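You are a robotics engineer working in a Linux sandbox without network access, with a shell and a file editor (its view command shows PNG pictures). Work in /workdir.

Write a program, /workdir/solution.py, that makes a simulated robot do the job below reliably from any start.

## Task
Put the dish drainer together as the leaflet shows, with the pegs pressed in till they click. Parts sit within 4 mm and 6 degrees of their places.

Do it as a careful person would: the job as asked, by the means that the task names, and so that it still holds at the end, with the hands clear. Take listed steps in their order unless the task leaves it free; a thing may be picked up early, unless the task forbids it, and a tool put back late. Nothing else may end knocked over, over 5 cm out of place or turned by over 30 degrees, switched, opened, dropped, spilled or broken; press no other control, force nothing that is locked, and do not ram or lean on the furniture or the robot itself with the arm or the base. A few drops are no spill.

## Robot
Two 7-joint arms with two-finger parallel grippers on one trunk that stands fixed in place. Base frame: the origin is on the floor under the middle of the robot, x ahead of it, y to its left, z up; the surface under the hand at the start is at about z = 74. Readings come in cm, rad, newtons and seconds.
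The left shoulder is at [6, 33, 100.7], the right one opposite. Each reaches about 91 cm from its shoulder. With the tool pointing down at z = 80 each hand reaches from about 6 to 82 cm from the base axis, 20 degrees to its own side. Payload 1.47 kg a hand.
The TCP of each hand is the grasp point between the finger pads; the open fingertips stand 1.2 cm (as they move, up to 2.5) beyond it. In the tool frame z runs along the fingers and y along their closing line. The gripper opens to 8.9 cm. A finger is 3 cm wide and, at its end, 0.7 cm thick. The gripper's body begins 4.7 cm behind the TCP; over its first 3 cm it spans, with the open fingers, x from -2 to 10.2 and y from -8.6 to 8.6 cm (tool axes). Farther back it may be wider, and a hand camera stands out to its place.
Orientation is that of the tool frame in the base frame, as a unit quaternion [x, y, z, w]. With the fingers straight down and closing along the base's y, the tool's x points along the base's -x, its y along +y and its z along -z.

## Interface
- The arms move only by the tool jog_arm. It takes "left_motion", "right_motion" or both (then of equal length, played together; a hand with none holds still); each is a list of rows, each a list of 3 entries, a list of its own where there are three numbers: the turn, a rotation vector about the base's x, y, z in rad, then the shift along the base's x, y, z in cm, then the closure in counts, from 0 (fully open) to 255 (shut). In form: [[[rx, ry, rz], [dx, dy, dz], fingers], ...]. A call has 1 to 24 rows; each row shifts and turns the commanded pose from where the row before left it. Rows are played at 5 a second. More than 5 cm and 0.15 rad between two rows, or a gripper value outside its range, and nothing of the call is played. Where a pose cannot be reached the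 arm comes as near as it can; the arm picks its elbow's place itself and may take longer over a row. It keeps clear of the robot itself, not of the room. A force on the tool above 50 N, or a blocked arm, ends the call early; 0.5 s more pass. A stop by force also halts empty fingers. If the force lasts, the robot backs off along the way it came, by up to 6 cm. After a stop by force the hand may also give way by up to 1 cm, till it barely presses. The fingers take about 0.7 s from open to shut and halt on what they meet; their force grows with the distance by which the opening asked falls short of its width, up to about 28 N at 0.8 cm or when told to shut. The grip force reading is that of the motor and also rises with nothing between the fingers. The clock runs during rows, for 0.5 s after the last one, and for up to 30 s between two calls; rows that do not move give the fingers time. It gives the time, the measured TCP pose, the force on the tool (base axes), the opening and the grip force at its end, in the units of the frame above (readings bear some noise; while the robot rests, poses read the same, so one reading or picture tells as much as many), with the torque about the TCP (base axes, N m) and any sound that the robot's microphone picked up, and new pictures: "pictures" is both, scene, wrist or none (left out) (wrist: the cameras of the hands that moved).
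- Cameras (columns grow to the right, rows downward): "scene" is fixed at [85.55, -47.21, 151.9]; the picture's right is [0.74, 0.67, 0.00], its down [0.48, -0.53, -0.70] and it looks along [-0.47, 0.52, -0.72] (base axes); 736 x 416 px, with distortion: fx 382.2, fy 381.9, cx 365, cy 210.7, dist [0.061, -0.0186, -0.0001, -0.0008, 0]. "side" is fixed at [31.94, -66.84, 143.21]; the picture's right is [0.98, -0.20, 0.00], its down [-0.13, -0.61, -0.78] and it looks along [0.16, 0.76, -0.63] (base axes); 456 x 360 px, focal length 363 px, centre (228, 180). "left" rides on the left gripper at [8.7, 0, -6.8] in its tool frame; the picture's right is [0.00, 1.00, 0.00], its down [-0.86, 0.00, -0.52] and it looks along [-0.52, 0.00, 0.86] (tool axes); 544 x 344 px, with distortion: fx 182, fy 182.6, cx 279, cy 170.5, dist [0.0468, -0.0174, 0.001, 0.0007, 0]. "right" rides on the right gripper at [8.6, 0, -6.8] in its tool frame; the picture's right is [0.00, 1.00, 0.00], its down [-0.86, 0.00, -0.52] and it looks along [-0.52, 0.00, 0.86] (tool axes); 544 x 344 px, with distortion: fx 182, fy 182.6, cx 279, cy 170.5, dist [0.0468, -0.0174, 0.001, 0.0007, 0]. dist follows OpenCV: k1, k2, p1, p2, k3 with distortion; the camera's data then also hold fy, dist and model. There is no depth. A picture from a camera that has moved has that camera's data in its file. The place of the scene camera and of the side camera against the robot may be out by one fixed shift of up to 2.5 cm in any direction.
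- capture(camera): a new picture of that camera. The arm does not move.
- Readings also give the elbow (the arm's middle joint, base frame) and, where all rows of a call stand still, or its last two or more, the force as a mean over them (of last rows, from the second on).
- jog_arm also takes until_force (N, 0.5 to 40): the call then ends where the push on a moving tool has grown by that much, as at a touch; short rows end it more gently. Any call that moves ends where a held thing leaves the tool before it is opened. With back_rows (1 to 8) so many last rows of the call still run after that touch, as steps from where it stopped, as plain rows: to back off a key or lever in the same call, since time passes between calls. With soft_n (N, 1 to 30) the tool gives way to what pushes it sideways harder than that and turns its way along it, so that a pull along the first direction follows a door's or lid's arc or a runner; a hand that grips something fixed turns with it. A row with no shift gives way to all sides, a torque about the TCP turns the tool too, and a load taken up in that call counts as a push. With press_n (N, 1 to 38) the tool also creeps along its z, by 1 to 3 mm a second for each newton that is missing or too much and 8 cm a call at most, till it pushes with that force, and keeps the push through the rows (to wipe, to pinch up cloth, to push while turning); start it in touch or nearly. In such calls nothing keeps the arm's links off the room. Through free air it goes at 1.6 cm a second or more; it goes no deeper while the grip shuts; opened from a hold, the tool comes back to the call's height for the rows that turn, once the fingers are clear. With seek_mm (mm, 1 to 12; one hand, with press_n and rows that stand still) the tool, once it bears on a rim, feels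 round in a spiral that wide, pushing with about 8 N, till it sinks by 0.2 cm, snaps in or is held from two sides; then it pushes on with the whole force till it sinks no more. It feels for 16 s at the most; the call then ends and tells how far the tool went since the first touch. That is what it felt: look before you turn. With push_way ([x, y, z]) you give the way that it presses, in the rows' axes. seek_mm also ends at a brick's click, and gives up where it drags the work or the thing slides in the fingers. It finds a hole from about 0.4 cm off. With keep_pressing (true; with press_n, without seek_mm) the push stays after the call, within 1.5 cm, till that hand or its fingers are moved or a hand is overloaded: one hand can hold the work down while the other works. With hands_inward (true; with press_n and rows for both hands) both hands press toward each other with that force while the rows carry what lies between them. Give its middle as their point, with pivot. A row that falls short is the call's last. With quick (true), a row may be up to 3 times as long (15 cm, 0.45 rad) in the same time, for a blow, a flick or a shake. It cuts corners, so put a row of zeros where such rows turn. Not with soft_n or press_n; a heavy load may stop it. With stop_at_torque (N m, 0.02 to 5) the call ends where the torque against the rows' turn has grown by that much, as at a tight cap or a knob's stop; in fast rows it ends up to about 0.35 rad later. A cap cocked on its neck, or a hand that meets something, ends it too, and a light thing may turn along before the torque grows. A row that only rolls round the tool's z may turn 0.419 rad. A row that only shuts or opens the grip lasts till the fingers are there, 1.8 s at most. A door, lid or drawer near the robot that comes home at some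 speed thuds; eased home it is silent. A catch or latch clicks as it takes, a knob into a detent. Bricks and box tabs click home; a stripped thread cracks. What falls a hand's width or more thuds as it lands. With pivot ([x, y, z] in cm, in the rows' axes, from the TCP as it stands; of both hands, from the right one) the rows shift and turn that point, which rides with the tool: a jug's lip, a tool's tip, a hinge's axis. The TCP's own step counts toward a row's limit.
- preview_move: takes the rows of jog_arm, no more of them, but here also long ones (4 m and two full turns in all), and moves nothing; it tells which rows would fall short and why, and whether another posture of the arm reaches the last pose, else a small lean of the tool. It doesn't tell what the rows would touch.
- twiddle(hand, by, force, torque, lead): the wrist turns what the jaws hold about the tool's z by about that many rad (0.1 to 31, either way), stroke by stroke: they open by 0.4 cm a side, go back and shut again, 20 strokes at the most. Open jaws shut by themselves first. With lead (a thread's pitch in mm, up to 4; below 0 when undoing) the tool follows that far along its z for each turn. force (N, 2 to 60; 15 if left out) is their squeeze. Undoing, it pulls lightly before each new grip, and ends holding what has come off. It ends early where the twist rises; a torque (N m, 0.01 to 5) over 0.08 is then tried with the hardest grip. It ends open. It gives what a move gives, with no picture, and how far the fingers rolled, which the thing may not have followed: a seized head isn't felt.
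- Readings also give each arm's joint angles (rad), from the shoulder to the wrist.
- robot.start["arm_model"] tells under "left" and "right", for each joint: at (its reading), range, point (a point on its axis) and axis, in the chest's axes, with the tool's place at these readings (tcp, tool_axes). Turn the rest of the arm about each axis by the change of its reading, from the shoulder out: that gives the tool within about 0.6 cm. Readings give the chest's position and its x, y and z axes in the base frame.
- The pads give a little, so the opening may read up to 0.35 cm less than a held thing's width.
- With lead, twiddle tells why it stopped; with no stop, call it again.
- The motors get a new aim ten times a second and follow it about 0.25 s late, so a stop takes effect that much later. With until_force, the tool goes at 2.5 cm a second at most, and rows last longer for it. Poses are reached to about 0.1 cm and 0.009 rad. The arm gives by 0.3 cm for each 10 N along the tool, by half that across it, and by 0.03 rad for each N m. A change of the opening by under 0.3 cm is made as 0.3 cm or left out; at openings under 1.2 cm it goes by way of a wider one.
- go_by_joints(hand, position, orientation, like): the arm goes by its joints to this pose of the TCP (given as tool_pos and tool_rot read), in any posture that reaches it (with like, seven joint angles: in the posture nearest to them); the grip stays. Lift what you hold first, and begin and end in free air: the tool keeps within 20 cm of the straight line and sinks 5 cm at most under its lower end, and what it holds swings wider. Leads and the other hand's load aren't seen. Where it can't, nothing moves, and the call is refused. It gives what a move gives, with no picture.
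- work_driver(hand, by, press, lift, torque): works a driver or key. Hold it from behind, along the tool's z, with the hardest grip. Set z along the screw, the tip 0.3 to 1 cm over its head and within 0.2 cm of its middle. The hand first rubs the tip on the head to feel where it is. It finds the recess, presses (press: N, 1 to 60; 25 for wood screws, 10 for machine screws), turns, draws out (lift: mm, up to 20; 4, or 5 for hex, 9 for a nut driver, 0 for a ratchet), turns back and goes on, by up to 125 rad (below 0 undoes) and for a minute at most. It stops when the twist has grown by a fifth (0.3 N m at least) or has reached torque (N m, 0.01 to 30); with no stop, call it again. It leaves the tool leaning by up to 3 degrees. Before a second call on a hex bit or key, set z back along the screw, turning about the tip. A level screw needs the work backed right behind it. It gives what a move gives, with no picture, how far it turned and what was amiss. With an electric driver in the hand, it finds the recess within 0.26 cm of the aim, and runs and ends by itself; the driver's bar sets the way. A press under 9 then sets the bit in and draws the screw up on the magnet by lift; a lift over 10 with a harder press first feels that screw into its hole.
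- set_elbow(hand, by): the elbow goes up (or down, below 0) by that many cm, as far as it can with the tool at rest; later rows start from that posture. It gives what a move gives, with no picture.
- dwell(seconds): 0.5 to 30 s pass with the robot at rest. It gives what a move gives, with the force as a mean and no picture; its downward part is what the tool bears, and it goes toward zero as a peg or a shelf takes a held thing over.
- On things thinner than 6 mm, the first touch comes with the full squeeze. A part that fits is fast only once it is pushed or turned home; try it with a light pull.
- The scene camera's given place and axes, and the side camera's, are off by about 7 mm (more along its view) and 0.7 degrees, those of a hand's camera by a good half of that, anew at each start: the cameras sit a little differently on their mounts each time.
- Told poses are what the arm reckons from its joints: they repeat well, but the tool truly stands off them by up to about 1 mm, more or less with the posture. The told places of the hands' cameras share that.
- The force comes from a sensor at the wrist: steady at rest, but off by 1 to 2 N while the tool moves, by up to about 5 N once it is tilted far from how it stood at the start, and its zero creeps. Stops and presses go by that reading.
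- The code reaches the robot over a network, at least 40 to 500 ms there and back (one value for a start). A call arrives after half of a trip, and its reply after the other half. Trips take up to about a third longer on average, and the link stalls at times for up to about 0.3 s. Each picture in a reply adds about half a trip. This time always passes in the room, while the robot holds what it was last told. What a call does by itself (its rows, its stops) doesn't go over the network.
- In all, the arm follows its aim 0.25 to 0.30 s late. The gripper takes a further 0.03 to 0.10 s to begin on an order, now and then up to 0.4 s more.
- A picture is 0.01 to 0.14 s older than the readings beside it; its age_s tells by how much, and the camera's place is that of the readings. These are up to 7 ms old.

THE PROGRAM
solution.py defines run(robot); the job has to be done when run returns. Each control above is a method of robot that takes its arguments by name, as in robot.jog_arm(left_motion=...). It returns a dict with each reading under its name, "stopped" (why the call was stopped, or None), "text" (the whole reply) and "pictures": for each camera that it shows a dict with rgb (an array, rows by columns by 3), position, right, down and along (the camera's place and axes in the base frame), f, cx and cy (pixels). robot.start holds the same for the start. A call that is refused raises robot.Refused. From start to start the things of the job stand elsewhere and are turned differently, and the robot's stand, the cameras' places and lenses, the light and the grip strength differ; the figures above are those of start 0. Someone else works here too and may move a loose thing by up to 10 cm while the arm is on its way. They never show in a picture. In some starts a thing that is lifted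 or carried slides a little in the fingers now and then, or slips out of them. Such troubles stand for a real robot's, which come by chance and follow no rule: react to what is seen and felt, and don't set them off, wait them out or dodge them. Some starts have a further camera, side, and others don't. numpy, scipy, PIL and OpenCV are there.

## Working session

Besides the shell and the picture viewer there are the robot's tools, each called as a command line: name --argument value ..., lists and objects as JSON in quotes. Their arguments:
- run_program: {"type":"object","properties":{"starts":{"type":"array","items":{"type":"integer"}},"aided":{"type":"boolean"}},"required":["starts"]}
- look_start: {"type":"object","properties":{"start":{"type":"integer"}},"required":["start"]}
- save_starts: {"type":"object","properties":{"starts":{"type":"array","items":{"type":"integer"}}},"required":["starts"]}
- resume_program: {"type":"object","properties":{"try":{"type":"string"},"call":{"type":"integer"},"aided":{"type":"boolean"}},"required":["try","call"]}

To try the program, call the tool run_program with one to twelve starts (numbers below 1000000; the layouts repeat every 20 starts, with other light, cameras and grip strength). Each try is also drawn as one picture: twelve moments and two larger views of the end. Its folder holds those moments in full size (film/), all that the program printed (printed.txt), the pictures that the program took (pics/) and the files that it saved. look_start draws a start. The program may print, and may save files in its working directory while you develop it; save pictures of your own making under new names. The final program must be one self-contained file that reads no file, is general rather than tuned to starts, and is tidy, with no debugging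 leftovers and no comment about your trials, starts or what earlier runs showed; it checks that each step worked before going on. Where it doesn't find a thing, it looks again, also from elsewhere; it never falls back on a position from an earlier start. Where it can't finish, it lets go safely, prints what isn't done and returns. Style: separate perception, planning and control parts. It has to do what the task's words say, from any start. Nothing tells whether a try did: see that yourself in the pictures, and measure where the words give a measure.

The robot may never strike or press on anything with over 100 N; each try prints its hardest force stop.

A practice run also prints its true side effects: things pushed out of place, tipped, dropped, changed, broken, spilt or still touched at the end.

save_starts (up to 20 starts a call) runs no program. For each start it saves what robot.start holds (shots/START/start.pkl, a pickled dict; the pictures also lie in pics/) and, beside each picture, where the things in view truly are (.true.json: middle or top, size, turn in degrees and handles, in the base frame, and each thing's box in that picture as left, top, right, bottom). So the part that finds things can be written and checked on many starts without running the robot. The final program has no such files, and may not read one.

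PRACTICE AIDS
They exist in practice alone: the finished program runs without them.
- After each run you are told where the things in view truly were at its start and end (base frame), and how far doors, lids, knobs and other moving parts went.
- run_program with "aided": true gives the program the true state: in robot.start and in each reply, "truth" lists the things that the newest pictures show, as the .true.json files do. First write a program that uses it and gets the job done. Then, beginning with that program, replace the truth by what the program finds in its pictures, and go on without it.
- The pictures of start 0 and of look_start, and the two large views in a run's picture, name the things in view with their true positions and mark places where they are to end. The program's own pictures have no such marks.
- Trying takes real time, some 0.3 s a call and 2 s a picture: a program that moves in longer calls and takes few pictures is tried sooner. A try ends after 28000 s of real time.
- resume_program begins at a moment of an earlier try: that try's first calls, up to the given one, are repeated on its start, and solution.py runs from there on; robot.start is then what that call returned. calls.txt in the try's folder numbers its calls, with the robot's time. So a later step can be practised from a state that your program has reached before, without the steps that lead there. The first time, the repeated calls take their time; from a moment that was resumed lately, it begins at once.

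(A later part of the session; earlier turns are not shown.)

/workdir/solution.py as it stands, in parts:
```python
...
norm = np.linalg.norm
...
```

run_program --starts '[70,71,72,73,74,75,76,77,78,79]' --aided false

```text
start 70: the program ran to its end; ended at 1006 s after 623 calls; force stops 0; side effects: none; picture: runs/046_start70/film.png
truly, at the start (base frame, cm): drainer base middle [40.9, 0.5, 75.6], turned -110.0 degrees; tall hoop middle [49.3, 43.8, 79.8], turned -81.0 degrees; tall hoop middle [51.6, 28.9, 79.8], turned -81.0 degrees; tall hoop middle [35.5, 34.0, 79.8], turned -81.0 degrees; tall hoop middle [36.6, 26.6, 79.8], turned -81.0 degrees; low hoop middle [50.5, 36.3, 78.1], turned -81.0 degrees; low hoop middle [34.3, 41.4, 78.1], turned -81.0 degrees; cutlery cup middle [27.2, -28.9, 79.6], turned -71.0 degrees; cup divider middle [30.9, -38.8, 80.5], turned -90.0 degrees; drain spout middle [54.7, -46.5, 75.6], turned -174.0 degrees; glass peg middle [51.9, -25.4, 80.8], turned 90.0 degrees; glass peg middle [51.9, -31.9, 80.8], turned 90.0 degrees; glass peg middle [51.9, -38.4, 80.8], turned 90.0 degrees; hoop board middle [43.0, 35.2, 75.6], turned -81.0 degrees; cutlery cup board middle [40.9, -33.4, 75.7], turned -90.0 degrees; leaflet middle [72.3, -6.3, 87.3], turned -90.0 degrees
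truly, at the end (base frame, cm): drainer base middle [40.8, 0.3, 75.6], turned -110.0 degrees; tall hoop middle [44.5, 1.9, 79.8], turned -110.0 degrees; tall hoop middle [45.8, 5.2, 79.8], turned -110.0 degrees; tall hoop middle [46.9, 8.6, 79.8], turned -110.0 degrees; tall hoop middle [48.2, 12.0, 79.8], turned -110.0 degrees; low hoop middle [42.1, -4.9, 78.1], turned -109.0 degrees; low hoop middle [43.3, -1.6, 78.1], turned -110.0 degrees; cutlery cup middle [40.9, -11.6, 79.6], turned -109.0 degrees; cup divider middle [40.9, -11.6, 80.9], turned 71.0 degrees; drain spout middle [29.6, -14.7, 75.9], turned -110.0 degrees; glass peg middle [37.7, 13.6, 81.0], turned 71.0 degrees; glass peg middle [34.8, 5.7, 81.0], turned 41.0 degrees; glass peg middle [32.0, -2.3, 81.0], turned 40.0 degrees; pepperoni pizza slice middle [46.5, -65.0, 76.0], turned -87.0 degrees; hoop board middle [43.0, 35.2, 75.6], turned -81.0 degrees; cutlery cup board middle [40.9, -33.4, 75.7], turned -90.0 degrees
All parts are fitted.

start 71: the program ran to its end; ended at 908 s after 597 calls; force stops 0; side effects: none; picture: runs/046_start71/film.png
truly, at the start (base frame, cm): drainer base middle [45.6, -9.4, 75.6], turned -93.0 degrees; tall hoop middle [54.5, 30.0, 79.8], turned -102.0 degrees; tall hoop middle [51.3, 15.3, 79.8], turned -102.0 degrees; tall hoop middle [38.0, 25.9, 79.8], turned -102.0 degrees; tall hoop middle [36.4, 18.5, 79.8], turned -102.0 degrees; low hoop middle [52.9, 22.6, 78.1], turned -102.0 degrees; low hoop middle [39.6, 33.2, 78.1], turned -102.0 degrees; cutlery cup middle [45.3, -35.4, 79.6], turned 14.0 degrees; cup divider middle [39.0, -47.6, 80.5], turned -88.0 degrees; drain spout middle [46.9, -56.2, 75.6], turned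 49.0 degrees; glass peg middle [59.4, -33.3, 80.8], turned 92.0 degrees; glass peg middle [59.7, -39.8, 80.8], turned 92.0 degrees; glass peg middle [60.0, -46.3, 80.8], turned 92.0 degrees; hoop board middle [45.5, 24.2, 75.6], turned -102.0 degrees; cutlery cup board middle [48.8, -41.7, 75.7], turned -88.0 degrees; leaflet middle [79.2, 3.8, 87.3], turned -103.0 degrees
truly, at the end (base frame, cm): drainer base middle [45.6, -9.4, 75.6], turned -93.0 degrees; tall hoop middle [48.7, -6.8, 79.8], turned -93.0 degrees; tall hoop middle [48.9, -3.2, 79.8], turned -93.0 degrees; tall hoop middle [49.1, 0.4, 79.8], turned -93.0 degrees; tall hoop middle [49.3, 4.0, 79.8], turned -93.0 degrees; low hoop middle [48.4, -14.0, 78.1], turned -93.0 degrees; low hoop middle [48.5, -10.4, 78.1], turned -93.0 degrees; cutlery cup middle [49.2, -20.8, 79.6], turned 87.0 degrees; cup divider middle [49.2, -20.7, 80.9], turned 87.0 degrees; drain spout middle [39.2, -27.0, 75.9], turned -93.0 degrees; glass peg middle [38.7, 2.5, 81.0], turned 57.0 degrees; glass peg middle [38.3, -6.0, 81.0], turned 27.0 degrees; glass peg middle [37.9, -14.4, 81.0], turned 28.0 degrees; cutlery cup board middle [48.8, -41.7, 75.7], turned -88.0 degrees
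All parts are fitted.

start 72: the program ran to its end; ended at 1092 s after 677 calls; force stops 0; side effects: none; picture: runs/046_start72/film.png
truly, at the start (base frame, cm): drainer base middle [51.8, 3.8, 75.6], turned 8.0 degrees; tall hoop middle [57.3, 46.9, 79.8], turned -80.0 degrees; tall hoop middle [59.9, 32.1, 79.8], turned -80.0 degrees; tall hoop middle [43.6, 36.9, 79.8], turned -80.0 degrees; tall hoop middle [44.9, 29.5, 79.8], turned -80.0 degrees; low hoop middle [58.6, 39.5, 78.1], turned -80.0 degrees; low hoop middle [42.4, 44.3, 78.1], turned -80.0 degrees; cutlery cup middle [54.4, -32.4, 79.6], turned -29.0 degrees; cup divider middle [42.5, -28.7, 80.5], turned -98.0 degrees; drain spout middle [35.4, -30.8, 75.7], turned -146.0 degrees; glass peg middle [65.1, -18.2, 80.8], turned 82.0 degrees; glass peg middle [64.2, -24.6, 80.8], turned 82.0 degrees; glass peg middle [63.3, -31.1, 80.8], turned 82.0 degrees; hoop board middle [51.1, 38.2, 75.6], turned -80.0 degrees; cutlery cup board middle [53.1, -24.6, 75.7], turned -98.0 degrees
truly, at the end (base frame, cm): drainer base middle [51.8, 3.8, 75.6], turned 8.0 degrees; tall hoop middle [48.7, 6.4, 79.8], turned -172.0 degrees; tall hoop middle [45.1, 5.9, 79.8], turned -172.0 degrees; tall hoop middle [41.6, 5.3, 79.8], turned -172.0 degrees; tall hoop middle [38.0, 4.8, 79.8], turned -172.0 degrees; low hoop middle [55.8, 7.4, 78.1], turned -172.0 degrees; low hoop middle [52.2, 6.9, 78.1], turned -172.0 degrees; cutlery cup middle [62.3, 9.6, 79.6], turned 8.0 degrees; cup divider middle [62.3, 9.6, 80.9], turned -172.0 degrees; drain spout middle [70.3, 1.0, 75.9], turned 8.0 degrees; glass peg middle [41.5, -5.2, 81.0], turned 99.0 degrees; glass peg middle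 [49.9, -3.9, 81.0], turned 99.0 degrees; glass peg middle [58.4, -2.8, 81.0], turned 99.0 degrees
All parts are fitted.

start 73: the program ran to its end; ended at 1248 s after 710 calls; force stops 0; side effects: none; picture: runs/046_start73/film.png
truly, at the start (base frame, cm): drainer base middle [44.7, 3.9, 75.6], turned -97.0 degrees; tall hoop middle [52.6, 44.2, 79.8], turned -85.0 degrees; tall hoop middle [54.0, 29.2, 79.8], turned -85.0 degrees; tall hoop middle [38.2, 35.3, 79.8], turned -85.0 degrees; tall hoop middle [38.9, 27.8, 79.8], turned -85.0 degrees; low hoop middle [53.3, 36.7, 78.1], turned -85.0 degrees; low hoop middle [37.5, 42.8, 78.1], turned -85.0 degrees; cutlery cup middle [43.1, -26.4, 79.6], turned 49.0 degrees; cup divider middle [35.0, -40.5, 80.5], turned -88.0 degrees; drain spout middle [46.3, -43.1, 76.0], turned -166.0 degrees; glass peg middle [55.6, -26.4, 80.8], turned 92.0 degrees; glass peg middle [55.7, -32.9, 80.8], turned 92.0 degrees; glass peg middle [55.9, -39.4, 80.8], turned 92.0 degrees; cutlery cup board middle [44.8, -34.7, 75.7], turned -88.0 degrees; hoop board middle [45.7, 36.0, 75.6], turned -85.0 degrees; leaflet middle [71.7, -5.1, 87.3], turned -91.0 degrees
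truly, at the end (base frame, cm): drainer base middle [44.7, 3.9, 75.6], turned -97.0 degrees; tall hoop middle [48.0, 6.2, 79.8], turned -97.0 degrees; tall hoop middle [48.4, 9.8, 79.8], turned -98.0 degrees; tall hoop middle [48.9, 13.3, 79.8], turned -97.0 degrees; tall hoop middle [49.4, 16.9, 79.8], turned -97.0 degrees; low hoop middle [47.0, -0.9, 78.1], turned -97.0 degrees; low hoop middle [47.5, 2.6, 78.1], turned -97.0 degrees; cutlery cup middle [47.4, -7.7, 79.6], turned 83.0 degrees; cup divider middle [47.4, -7.6, 80.9], turned 83.0 degrees; drain spout middle [36.9, -13.2, 75.9], turned -97.0 degrees; glass peg middle [38.8, 16.3, 81.0], turned 62.0 degrees; glass peg middle [37.7, 7.8, 81.0], turned 53.0 degrees; glass peg middle [36.6, -0.5, 81.0], turned 53.0 degrees; pepperoni pizza slice middle [46.5, -65.0, 76.0], turned -87.0 degrees; hoop board middle [45.7, 36.0, 75.6], turned -85.0 degrees; cutlery cup board middle [44.8, -34.7, 75.7], turned -88.0 degrees
All parts are fitted.

start 74: the program ran to its end; ended at 1866 s after 1141 calls; force stops 0; side effects: none; picture: runs/046_start74/film.png
truly, at the start (base frame, cm): drainer base middle [45.3, 8.0, 75.6], turned -18.0 degrees; tall hoop middle [54.3, 46.3, 79.8], turned -94.0 degrees; tall hoop middle [53.3, 31.3, 79.8], turned -94.0 degrees; tall hoop middle [38.6, 39.9, 79.8], turned -94.0 degrees; tall hoop middle [38.1, 32.4, 79.8], turned -94.0 degrees; low hoop middle [53.8, 38.8, 78.1], turned -94.0 degrees; low hoop middle [39.2, 47.4, 78.1], turned -94.0 degrees; cutlery cup middle [32.5, -16.9, 79.4], turned -125.0 degrees; cup divider middle [37.9, -35.3, 80.5], turned -87.0 degrees; drain spout middle [52.2, -33.5, 76.0], turned -73.0 degrees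; glass peg middle [58.1, -20.7, 80.8], turned 93.0 degrees; glass peg middle [58.5, -27.2, 80.8], turned 93.0 degrees; glass peg middle [58.9, -33.6, 80.8], turned 93.0 degrees; hoop board middle [46.2, 39.3, 75.6], turned -94.0 degrees; cutlery cup board middle [47.6, -29.3, 75.7], turned -87.0 degrees
truly, at the end (base frame, cm): drainer base middle [45.3, 8.0, 75.6], turned -18.0 degrees; tall hoop middle [36.7, 13.9, 79.8], turned 162.0 degrees; tall hoop middle [40.2, 12.8, 79.8], turned 162.0 degrees; tall hoop middle [43.6, 11.6, 79.8], turned -18.0 degrees; tall hoop middle [33.3, 15.0, 79.8], turned -18.0 degrees; low hoop middle [50.5, 9.5, 78.1], turned -17.0 degrees; low hoop middle [47.0, 10.6, 78.1], turned -18.0 degrees; cutlery cup middle [57.3, 8.6, 79.6], turned -18.0 degrees; cup divider middle [57.4, 8.6, 80.9], turned 162.0 degrees; drain spout middle [60.6, -2.7, 75.9], turned -18.0 degrees; glass peg middle [32.1, 4.5, 81.0], turned 73.0 degrees; glass peg middle [40.2, 1.9, 81.0], turned 73.0 degrees; glass peg middle [48.3, -0.7, 81.0], turned 72.0 degrees; hoop board middle [46.7, 37.6, 75.6], turned -93.0 degrees; pepperoni pizza slice middle [51.5, -60.0, 76.0], turned -87.0 degrees
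truly, parts that move: pizza box right front ear turns from 90 (shut) to 0 (open) degrees: -0 at the start, -0 to -0 on the way, -0 at the end
Looking again, as the spout isn't where it was.
Looking again, as the tall hoop isn't where it was.
All parts are fitted.

start 75: the program ran to its end; ended at 1123 s after 670 calls; force stops 0; side effects: none; picture: runs/046_start75/film.png
truly, at the start (base frame, cm): drainer base middle [63.9, 0.2, 75.6], turned -109.0 degrees; tall hoop middle [67.3, 44.5, 79.8], turned -78.0 degrees; tall hoop middle [70.5, 29.9, 79.8], turned -78.0 degrees; tall hoop middle [54.0, 34.0, 79.8], turned -78.0 degrees; tall hoop middle [55.6, 26.6, 79.8], turned -78.0 degrees; low hoop middle [68.9, 37.2, 78.1], turned -78.0 degrees; low hoop middle [52.5, 41.3, 78.1], turned -78.0 degrees; cutlery cup middle [56.6, -33.2, 79.6], turned -40.0 degrees; cup divider middle [48.6, -37.6, 80.5], turned -90.0 degrees; drain spout middle [69.4, -43.6, 76.0], turned -146.0 degrees; glass peg middle [69.7, -24.1, 80.8], turned 90.0 degrees; glass peg middle [69.6, -30.6, 80.8], turned 90.0 degrees; glass peg middle [69.6, -37.1, 80.8], turned 90.0 degrees; cutlery cup board middle [58.6, -32.1, 75.7], turned -90.0 degrees; hoop board middle [61.5, 35.6, 75.6], turned -78.0 degrees; pepperoni pizza slice middle [66.5, -65.0, 76.0], turned -87.0 degrees
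truly, at the end (base frame, cm): drainer base middle [63.9, 0.3, 75.6], turned -109.0 degrees; tall hoop middle [67.6, 1.8, 79.8], turned -109.0 degrees; tall hoop middle [68.8, 5.3, 79.8], turned -109.0 degrees; tall hoop middle [70.0, 8.6, 79.8], turned -109.0 degrees; tall hoop middle [71.1, 12.0, 79.8], turned -109.0 degrees; low hoop middle [65.3, -5.0, 78.1], turned -109.0 degrees; low hoop middle [66.4, -1.6, 78.1], turned -109.0 degrees; cutlery cup middle [64.2, -11.7, 79.6], turned -109.0 degrees; cup divider middle [64.2, -11.6, 80.9], turned -109.0 degrees; drain spout middle [52.8, -14.9, 75.9], turned -109.0 degrees; glass peg middle [60.7, 13.6, 81.0], turned 72.0 degrees; glass peg middle [57.9, 5.5, 81.0], turned 41.0 degrees; glass peg middle [55.1, -2.5, 81.0], turned 41.0 degrees
All parts are fitted.

start 76: the program ran to its end; ended at 944 s after 631 calls; force stops 0; side effects: none; picture: runs/046_start76/film.png
truly, at the start (base frame, cm): drainer base middle [51.8, 7.1, 75.6], turned -88.0 degrees; tall hoop middle [53.4, 47.1, 79.8], turned -94.0 degrees; tall hoop middle [52.4, 32.1, 79.8], turned -94.0 degrees; tall hoop middle [37.8, 40.6, 79.8], turned -94.0 degrees; tall hoop middle [37.3, 33.1, 79.8], turned -94.0 degrees; low hoop middle [52.9, 39.6, 78.1], turned -94.0 degrees; low hoop middle [38.2, 48.1, 78.1], turned -94.0 degrees; cutlery cup middle [36.4, -16.1, 79.5], turned -32.0 degrees; cup divider middle [33.0, -34.2, 80.5], turned -94.0 degrees; drain spout middle [60.6, -28.2, 75.6], turned -29.0 degrees; glass peg middle [54.8, -22.2, 80.8], turned 86.0 degrees; glass peg middle [54.4, -28.7, 80.8], turned 86.0 degrees; glass peg middle [53.9, -35.1, 80.8], turned 86.0 degrees; cutlery cup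 board middle [43.3, -29.4, 75.7], turned -94.0 degrees; hoop board middle [45.3, 40.1, 75.6], turned -94.0 degrees
truly, at the end (base frame, cm): drainer base middle [51.8, 7.1, 75.6], turned -88.0 degrees; tall hoop middle [54.7, 9.9, 79.8], turned -88.0 degrees; tall hoop middle [54.6, 13.5, 79.8], turned -88.0 degrees; tall hoop middle [54.5, 17.1, 79.8], turned -88.0 degrees; tall hoop middle [54.4, 20.7, 79.8], turned -88.0 degrees; low hoop middle [55.0, 2.7, 78.1], turned -88.0 degrees; low hoop middle [54.8, 6.3, 78.1], turned -88.0 degrees; cutlery cup middle [56.3, -3.9, 79.6], turned -88.0 degrees; cup divider middle [56.3, -3.8, 80.9], turned -88.0 degrees; drain spout middle [46.9, -11.0, 75.9], turned -88.0 degrees; glass peg middle [44.0, 18.4, 81.0], turned 62.0 degrees; glass peg middle [44.2, 9.9, 81.0], turned 62.0 degrees; glass peg middle [44.6, 1.4, 81.0], turned 33.0 degrees; hoop board middle [45.3, 40.1, 75.6], turned -94.0 degrees; pepperoni pizza slice middle [51.5, -60.0, 76.0], turned -87.0 degrees; cutlery cup board middle [43.3, -29.4, 75.7], turned -94.0 degrees
All parts are fitted.

start 77: the program ran to its end; ended at 1167 s after 657 calls; force stops 0; side effects: none; picture: runs/046_start77/film.png
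truly, at the start (base frame, cm): drainer base middle [60.8, -1.7, 75.6], turned -3.0 degrees; tall hoop middle [70.2, 43.3, 79.8], turned -80.0 degrees; tall hoop middle [72.8, 28.6, 79.8], turned -80.0 degrees; tall hoop middle [56.5, 33.2, 79.8], turned -80.0 degrees; tall hoop middle [57.9, 25.9, 79.8], turned -80.0 degrees; low hoop middle [71.5, 35.9, 78.1], turned -80.0 degrees; low hoop middle [55.2, 40.6, 78.1], turned -80.0 degrees; cutlery cup middle [46.5, -23.0, 79.6], turned 52.0 degrees; cup divider middle [50.4, -38.3, 80.5], turned -92.0 degrees; drain spout middle [61.8, -31.6, 76.0], turned -80.0 degrees; glass peg middle [71.8, -25.5, 80.8], turned 88.0 degrees; glass peg middle [71.6, -32.0, 80.8], turned 88.0 degrees; glass peg middle [71.4, -38.5, 80.8], turned 88.0 degrees; hoop board middle [64.0, 34.6, 75.6], turned -80.0 degrees; pepperoni pizza slice middle [66.5, -65.0, 76.0], turned -87.0 degrees
truly, at the end (base frame, cm): drainer base middle [60.8, -1.7, 75.6], turned -3.0 degrees; tall hoop middle [54.7, 1.5, 79.8], turned 177.0 degrees; tall hoop middle [58.3, 1.4, 79.8], turned 178.0 degrees; tall hoop middle [51.1, 1.7, 79.8], turned 178.0 degrees; tall hoop middle [47.5, 1.9, 79.8], turned 178.0 degrees; low hoop middle [65.5, 1.0, 78.1], turned 177.0 degrees; low hoop middle [61.9, 1.3, 78.1], turned 177.0 degrees; cutlery cup middle [72.3, 2.0, 79.6], turned -3.0 degrees; cup divider middle [72.3, 2.1, 80.9], turned -3.0 degrees; drain spout middle [78.5, -7.9, 75.9], turned -3.0 degrees; glass peg middle [49.1, -8.6, 81.0], turned 88.0 degrees; glass peg middle [57.6, -8.9, 81.0], turned 87.0 degrees; glass peg middle [66.0, -9.3, 81.0], turned 88.0 degrees
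All parts are fitted.

start 78: the program ran to its end; ended at 1186 s after 642 calls; force stops 0; side effects: none; picture: runs/046_start78/film.png
truly, at the start (base frame, cm): drainer base middle [45.1, 0.2, 75.6], turned -94.0 degrees; tall hoop middle [48.2, 41.8, 79.8], turned -92.0 degrees; tall hoop middle [47.7, 26.8, 79.8], turned -92.0 degrees; tall hoop middle [32.8, 34.8, 79.8], turned -92.0 degrees; tall hoop middle [32.6, 27.3, 79.8], turned -92.0 degrees; low hoop middle [48.0, 34.3, 78.1], turned -92.0 degrees; low hoop middle [33.0, 42.3, 78.1], turned -92.0 degrees; cutlery cup middle [42.2, -24.2, 79.6], turned -50.0 degrees; cup divider middle [31.4, -39.7, 80.5], turned -84.0 degrees; drain spout middle [31.7, -27.9, 76.0], turned 54.0 degrees; glass peg middle [51.0, -24.2, 80.8], turned 96.0 degrees; glass peg middle [51.6, -30.7, 80.8], turned 96.0 degrees; glass peg middle [52.2, -37.1, 80.8], turned 96.0 degrees; hoop board middle [40.4, 34.6, 75.6], turned -92.0 degrees; cutlery cup board middle [40.8, -33.2, 75.7], turned -84.0 degrees; leaflet middle [71.5, -1.3, 87.3], turned -92.0 degrees
truly, at the end (base frame, cm): drainer base middle [45.0, -0.1, 75.6], turned -94.0 degrees; tall hoop middle [48.2, 2.4, 79.8], turned -94.0 degrees; tall hoop middle [48.6, 6.0, 79.8], turned -94.0 degrees; tall hoop middle [48.8, 9.6, 79.8], turned -94.0 degrees; tall hoop middle [49.1, 13.2, 79.8], turned -94.0 degrees; low hoop middle [47.7, -4.8, 78.1], turned -94.0 degrees; low hoop middle [48.0, -1.2, 78.1], turned -94.0 degrees; cutlery cup middle [48.5, -11.5, 79.6], turned -94.0 degrees; cup divider middle [48.5, -11.4, 80.9], turned 86.0 degrees; drain spout middle [38.2, -17.5, 75.9], turned -94.0 degrees; glass peg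 middle [38.5, 12.0, 81.0], turned 55.0 degrees; glass peg middle [37.9, 3.5, 81.0], turned 56.0 degrees; glass peg middle [37.2, -4.9, 81.0], turned 55.0 degrees; hoop board middle [40.4, 34.6, 75.6], turned -92.0 degrees; pepperoni pizza slice middle [46.5, -65.0, 76.0], turned -87.0 degrees; cutlery cup board middle [40.8, -33.2, 75.7], turned -84.0 degrees
All parts are fitted.

start 79: the program ran to its end; ended at 949 s after 547 calls; force stops 0; side effects: none; picture: runs/046_start79/film.png
truly, at the start (base frame, cm): drainer base middle [45.6, -16.0, 75.6], turned -178.0 degrees; tall hoop middle [51.7, 32.2, 79.8], turned -68.0 degrees; tall hoop middle [57.3, 18.3, 79.8], turned -68.0 degrees; tall hoop middle [40.4, 19.6, 79.8], turned -68.0 degrees; tall hoop middle [43.2, 12.6, 79.8], turned -68.0 degrees; low hoop middle [54.5, 25.3, 78.1], turned -68.0 degrees; low hoop middle [37.6, 26.6, 78.1], turned -68.0 degrees; cutlery cup middle [49.6, -40.2, 79.6], turned -2.0 degrees; cup divider middle [35.3, -50.5, 80.5], turned -87.0 degrees; drain spout middle [46.0, -53.4, 76.0], turned -5.0 degrees; glass peg middle [55.6, -35.8, 80.8], turned 93.0 degrees; glass peg middle [55.9, -42.3, 80.8], turned 93.0 degrees; glass peg middle [56.3, -48.8, 80.8], turned 93.0 degrees; cutlery cup board middle [45.0, -44.4, 75.7], turned -87.0 degrees; hoop board middle [47.4, 22.4, 75.6], turned -68.0 degrees; pepperoni pizza slice middle [51.5, -75.0, 76.0], turned -87.0 degrees
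truly, at the end (base frame, cm): drainer base middle [45.6, -16.0, 75.6], turned -178.0 degrees; tall hoop middle [48.4, -18.8, 79.8], turned -178.0 degrees; tall hoop middle [52.0, -18.8, 79.8], turned -178.0 degrees; tall hoop middle [55.6, -18.7, 79.8], turned -178.0 degrees; tall hoop middle [59.2, -18.5, 79.8], turned -178.0 degrees; low hoop middle [41.2, -19.1, 78.1], turned -178.0 degrees; low hoop middle [44.8, -19.0, 78.1], turned -178.0 degrees; cutlery cup middle [34.7, -20.6, 79.6], turned -178.0 degrees; cup divider middle [34.8, -20.6, 80.9], turned 2.0 degrees; drain spout middle [27.5, -11.2, 75.9], turned -178.0 degrees; glass peg middle [56.9, -8.1, 81.0], turned 31.0 degrees; glass peg middle [48.4, -8.4, 81.0], turned 31.0 degrees; glass peg middle [39.9, -8.7, 81.0], turned 32.0 degrees; cutlery cup board middle [45.0, -44.4, 75.7], turned -87.0 degrees
All parts are fitted.
```

```bash
cd /workdir; cp solution.py /tmp/solution_046.py; rm -rf /tmp/src_046; cp -r src /tmp/src_046
cat > /tmp/chk.py <<'E'
import numpy as np
R={
70:((40.8,0.3,-110),[(44.5,1.9,79.8,-110),(45.8,5.2,79.8,-110),(46.9,8.6,79.8,-110),(48.2,12.0,79.8,-110)],[(42.1,-4.9,78.1,-109),(43.3,-1.6,78.1,-110)],(40.9,-11.6,79.6,-109),(40.9,-11.6,80.9,71),(29.6,-14.7,75.9,-110),[(37.7,13.6,81),(34.8,5.7,81),(32.0,-2.3,81)]),
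71:((45.6,-9.4,-93),[(48.7,-6.8,79.8,-93),(48.9,-3.2,79.8,-93),(49.1,0.4,79.8,-93),(49.3,4.0,79.8,-93)],[(48.4,-14.0,78.1,-93),(48.5,-10.4,78.1,-93)],(49.2,-20.8,79.6,87),(49.2,-20.7,80.9,87),(39.2,-27.0,75.9,-93),[(38.7,2.5,81),(38.3,-6.0,81),(37.9,-14.4,81)]),
72:((51.8,3.8,8),[(48.7,6.4,79.8,-172),(45.1,5.9,79.8,-172),(41.6,5.3,79.8,-172),(38.0,4.8,79.8,-172)],[(55.8,7.4,78.1,-172),(52.2,6.9,78.1,-172)],(62.3,9.6,79.6,8),(62.3,9.6,80.9,-172),(70.3,1.0,75.9,8),[(41.5,-5.2,81),(49.9,-3.9,81),(58.4,-2.8,81)]),
73:((44.7,3.9,-97),[(48.0,6.2,79.8,-97),(48.4,9.8,79.8,-98),(48.9,13.3,79.8,-97),(49.4,16.9,79.8,-97)],[(47.0,-0.9,78.1,-97),(47.5,2.6,78.1,-97)],(47.4,-7.7,79.6,83),(47.4,-7.6,80.9,83),(36.9,-13.2,75.9,-97),[(38.8,16.3,81),(37.7,7.8,81),(36.6,-0.5,81)]),
74:((45.3,8.0,-18),[(36.7,13.9,79.8,162),(40.2,12.8,79.8,162),(43.6,11.6,79.8,-18),(33.3,15.0,79.8,-18)],[(50.5,9.5,78.1,-17),(47.0,10.6,78.1,-18)],(57.3,8.6,79.6,-18),(57.4,8.6,80.9,162),(60.6,-2.7,75.9,-18),[(32.1,4.5,81),(40.2,1.9,81),(48.3,-0.7,81)]),
75:((63.9,0.3,-109),[(67.6,1.8,79.8,-109),(68.8,5.3,79.8,-109),(70.0,8.6,79.8,-109),(71.1,12.0,79.8,-109)],[(65.3,-5.0,78.1,-109),(66.4,-1.6,78.1,-109)],(64.2,-11.7,79.6,-109),(64.2,-11.6,80.9,-109),(52.8,-14.9,75.9,-109),[(60.7,13.6,81),(57.9,5.5,81),(55.1,-2.5,81)]),
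76:((51.8,7.1,-88),[(54.7,9.9,79.8,-88),(54.6,13.5,79.8,-88),(54.5,17.1,79.8,-88),(54.4,20.7,79.8,-88)],[(55.0,2.7,78.1,-88),(54.8,6.3,78.1,-88)],(56.3,-3.9,79.6,-88),(56.3,-3.8,80.9,-88),(46.9,-11.0,75.9,-88),[(44.0,18.4,81),(44.2,9.9,81),(44.6,1.4,81)]),
77:((60.8,-1.7,-3),[(54.7,1.5,79.8,177),(58.3,1.4,79.8,178),(51.1,1.7,79.8,178),(47.5,1.9,79.8,178)],[(65.5,1.0,78.1,177),(61.9,1.3,78.1,177)],(72.3,2.0,79.6,-3),(72.3,2.1,80.9,-3),(78.5,-7.9,75.9,-3),[(49.1,-8.6,81),(57.6,-8.9,81),(66.0,-9.3,81)]),
78:((45.0,-0.1,-94),[(48.2,2.4,79.8,-94),(48.6,6.0,79.8,-94),(48.8,9.6,79.8,-94),(49.1,13.2,79.8,-94)],[(47.7,-4.8,78.1,-94),(48.0,-1.2,78.1,-94)],(48.5,-11.5,79.6,-94),(48.5,-11.4,80.9,86),(38.2,-17.5,75.9,-94),[(38.5,12.0,81),(37.9,3.5,81),(37.2,-4.9,81)]),
79:((45.6,-16.0,-178),[(48.4,-18.8,79.8,-178),(52.0,-18.8,79.8,-178),(55.6,-18.7,79.8,-178),(59.2,-18.5,79.8,-178)],[(41.2,-19.1,78.1,-178),(44.8,-19.0,78.1,-178)],(34.7,-20.6,79.6,-178),(34.8,-20.6,80.9,2),(27.5,-11.2,75.9,-178),[(56.9,-8.1,81),(48.4,-8.4,81),(39.9,-8.7,81)]),
}
for s,(b,t,l,c,d,sp,p) in R.items():
    a=np.radians(b[2]); M=np.array([[np.cos(a),np.sin(a)],[-np.sin(a),np.cos(a)]])
    loc=lambda q:M@(np.array(q[:2])-b[:2])
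    def e(qs,seats,z):
        qs=sorted(qs,key=lambda q:loc(q)[0]); return max(np.linalg.norm([*(loc(q)-S),q[2]-z]) for q,S in zip(qs,seats))
    ang=max(abs((q[3]-b[2]+90)%180-90) for q in t+l+[c,d]); ang=max(ang,abs((sp[3]-b[2]+180)%360-180))
    print(s,'mm tall %.1f low %.1f cup %.1f div %.1f spout %.1f pegs %.1f'%tuple(10*x for x in (e(t,[(x,3) for x in(-13.5,-9.9,-6.3,-2.7)],79.8),e(l,[(.9,3),(4.5,3)],78.1),e([c],[(11.2,4.2)],79.6),e([d],[(11.2,4.2)],80.9),e([sp],[(17.9,-5.5)],75.9),e(p,[(x,-7.47) for x in(-11.5,-3,5.5)],81))),'deg',ang)
E
python3 /tmp/chk.py
for s in 70 71 72 73 74 75 76 77 78 79; do echo "== $s"; cat runs/046_start$s/printed.txt; ls runs/046_start$s | tr '\n' ' '; echo; done; head -5 runs/046_start74/calls.txt | cut -c1-250
```

```text
70 mm tall 1.1 low 0.6 cup 0.6 div 0.6 spout 1.1 pegs 1.0 deg 1
71 mm tall 0.8 low 0.7 cup 0.1 div 1.0 spout 0.3 pegs 1.1 deg 0
72 mm tall 1.0 low 0.7 cup 0.8 div 0.8 spout 1.6 pegs 1.2 deg 0
73 mm tall 0.8 low 1.3 cup 1.1 div 1.7 spout 1.6 pegs 1.5 deg 1
74 mm tall 1.1 low 0.9 cup 0.8 div 1.6 spout 0.7 pegs 1.3 deg 1
75 mm tall 0.9 low 0.8 cup 0.5 div 0.6 spout 1.0 pegs 1.2 deg 0
76 mm tall 0.7 low 0.5 cup 1.0 div 1.7 spout 0.3 pegs 1.0 deg 0
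77 mm tall 1.3 low 0.8 cup 1.3 div 2.1 spout 2.6 pegs 2.1 deg 1
78 mm tall 1.7 low 0.7 cup 1.1 div 1.9 spout 1.0 pegs 1.8 deg 0
79 mm tall 1.0 low 0.6 cup 1.5 div 2.5 spout 0.7 pegs 0.8 deg 0
== 70
All parts are fitted.
calls.txt film film.png pics printed.txt solution.py 
== 71
All parts are fitted.
calls.txt film film.png pics printed.txt solution.py 
== 72
All parts are fitted.
calls.txt film film.png pics printed.txt solution.py 
== 73
All parts are fitted.
calls.txt film film.png pics printed.txt solution.py 
== 74
Looking again, as the spout isn't where it was.
Looking again, as the tall hoop isn't where it was.
All parts are fitted.
calls.txt film film.png pics printed.txt solution.py 
== 75
All parts are fitted.
calls.txt film film.png pics printed.txt solution.py 
== 76
All parts are fitted.
calls.txt film film.png pics printed.txt solution.py 
== 77
All parts are fitted.
calls.txt film film.png pics printed.txt solution.py 
== 78
All parts are fitted.
calls.txt film film.png pics printed.txt solution.py 
== 79
All parts are fitted.
calls.txt film film.png pics printed.txt solution.py 
1 3.1 s jog_arm
2 6.2 s jog_arm
3 8.3 s jog_arm
4 11.4 s jog_arm
5 12.3 s jog_arm
```

View /workdir/runs/046_start74/film.png

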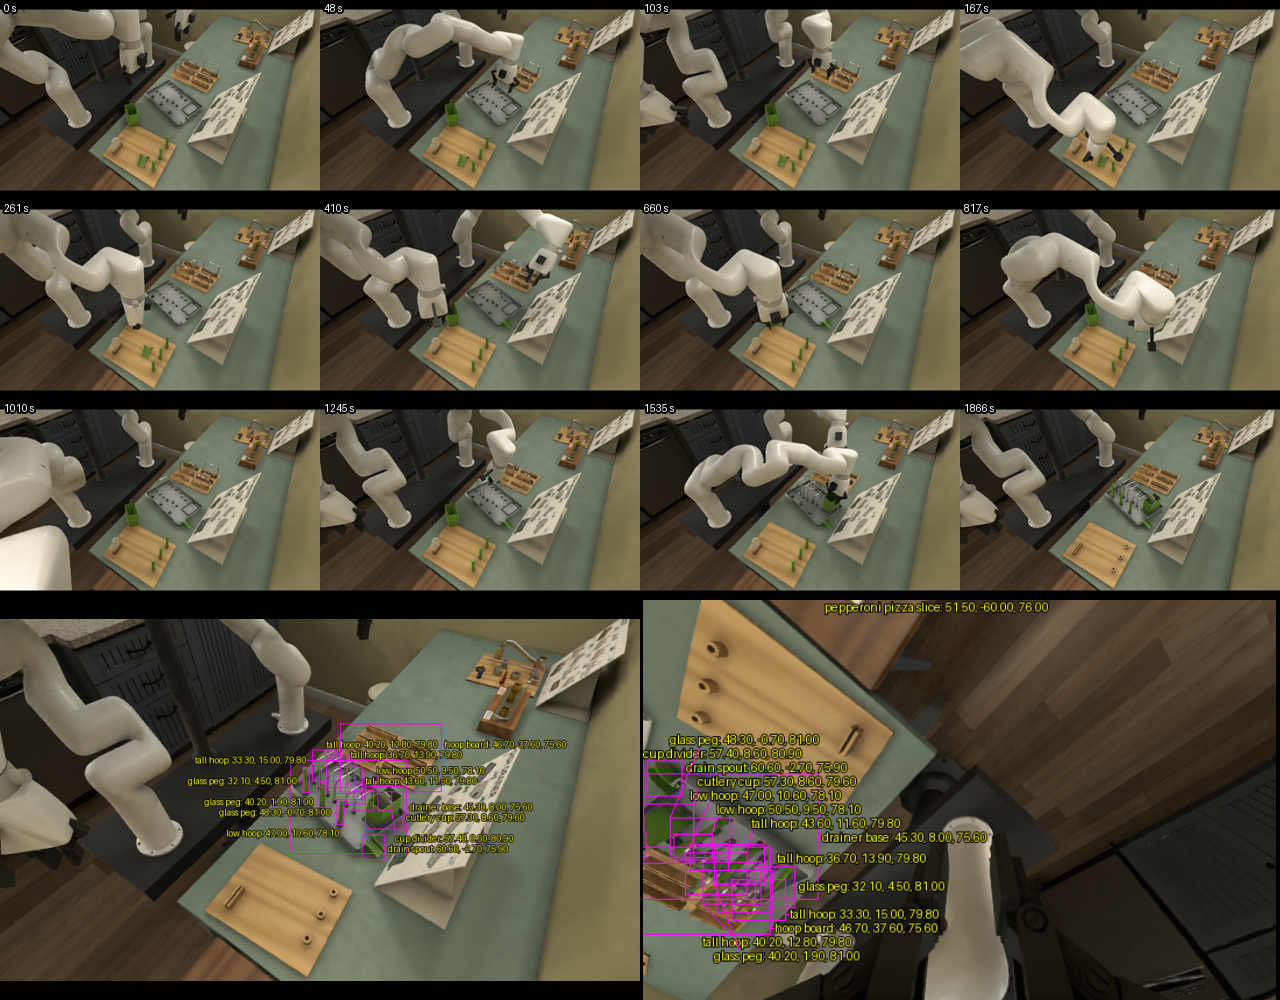

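```bash
cd /workdir; grep -n "print(" solution.py; grep -n -i -E "#.*(start [0-9]|trial|try [0-9]|run [0-9]|earlier run|debug|todo|fixme|practice|truth)" solution.py; grep -n -E "open\(|pickle|imwrite|np\.save|truth|import " solution.py; ls runs/046_start74/film; ls runs/046_start74/pics | wc -l; cut -d' ' -f4- runs/046_start74/calls.txt | sort | uniq -c | sort -rn | head -20
```

```text
2336:                print(f"Searching, as {slip}.")
2339:                print(f"Looking again, as {trouble}.")
2371:                print(f"While clearing the hands, {trouble}.")
2373:        print("Not fitted: " + ", ".join(undone) if undone else "All parts are fitted.")
2453:                print(f"Offering it anew, as {trouble}.")
6:import contextlib
7:import copy
8:import functools
9:import itertools
10:import math
11:from dataclasses import dataclass, field, replace
13:import cv2
14:import numpy as np
15:from scipy import ndimage
16:from scipy.spatial import cKDTree
17:from scipy.spatial.transform import Rotation
00_0s.png
01_48s.png
02_103s.png
03_167s.png
04_261s.png
05_410s.png
06_660s.png
07_817s.png
08_1010s.png
09_1245s.png
10_1535s.png
11_1866s.png
660
    669 jog_arm
    326 capture
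    146 set_elbow
```

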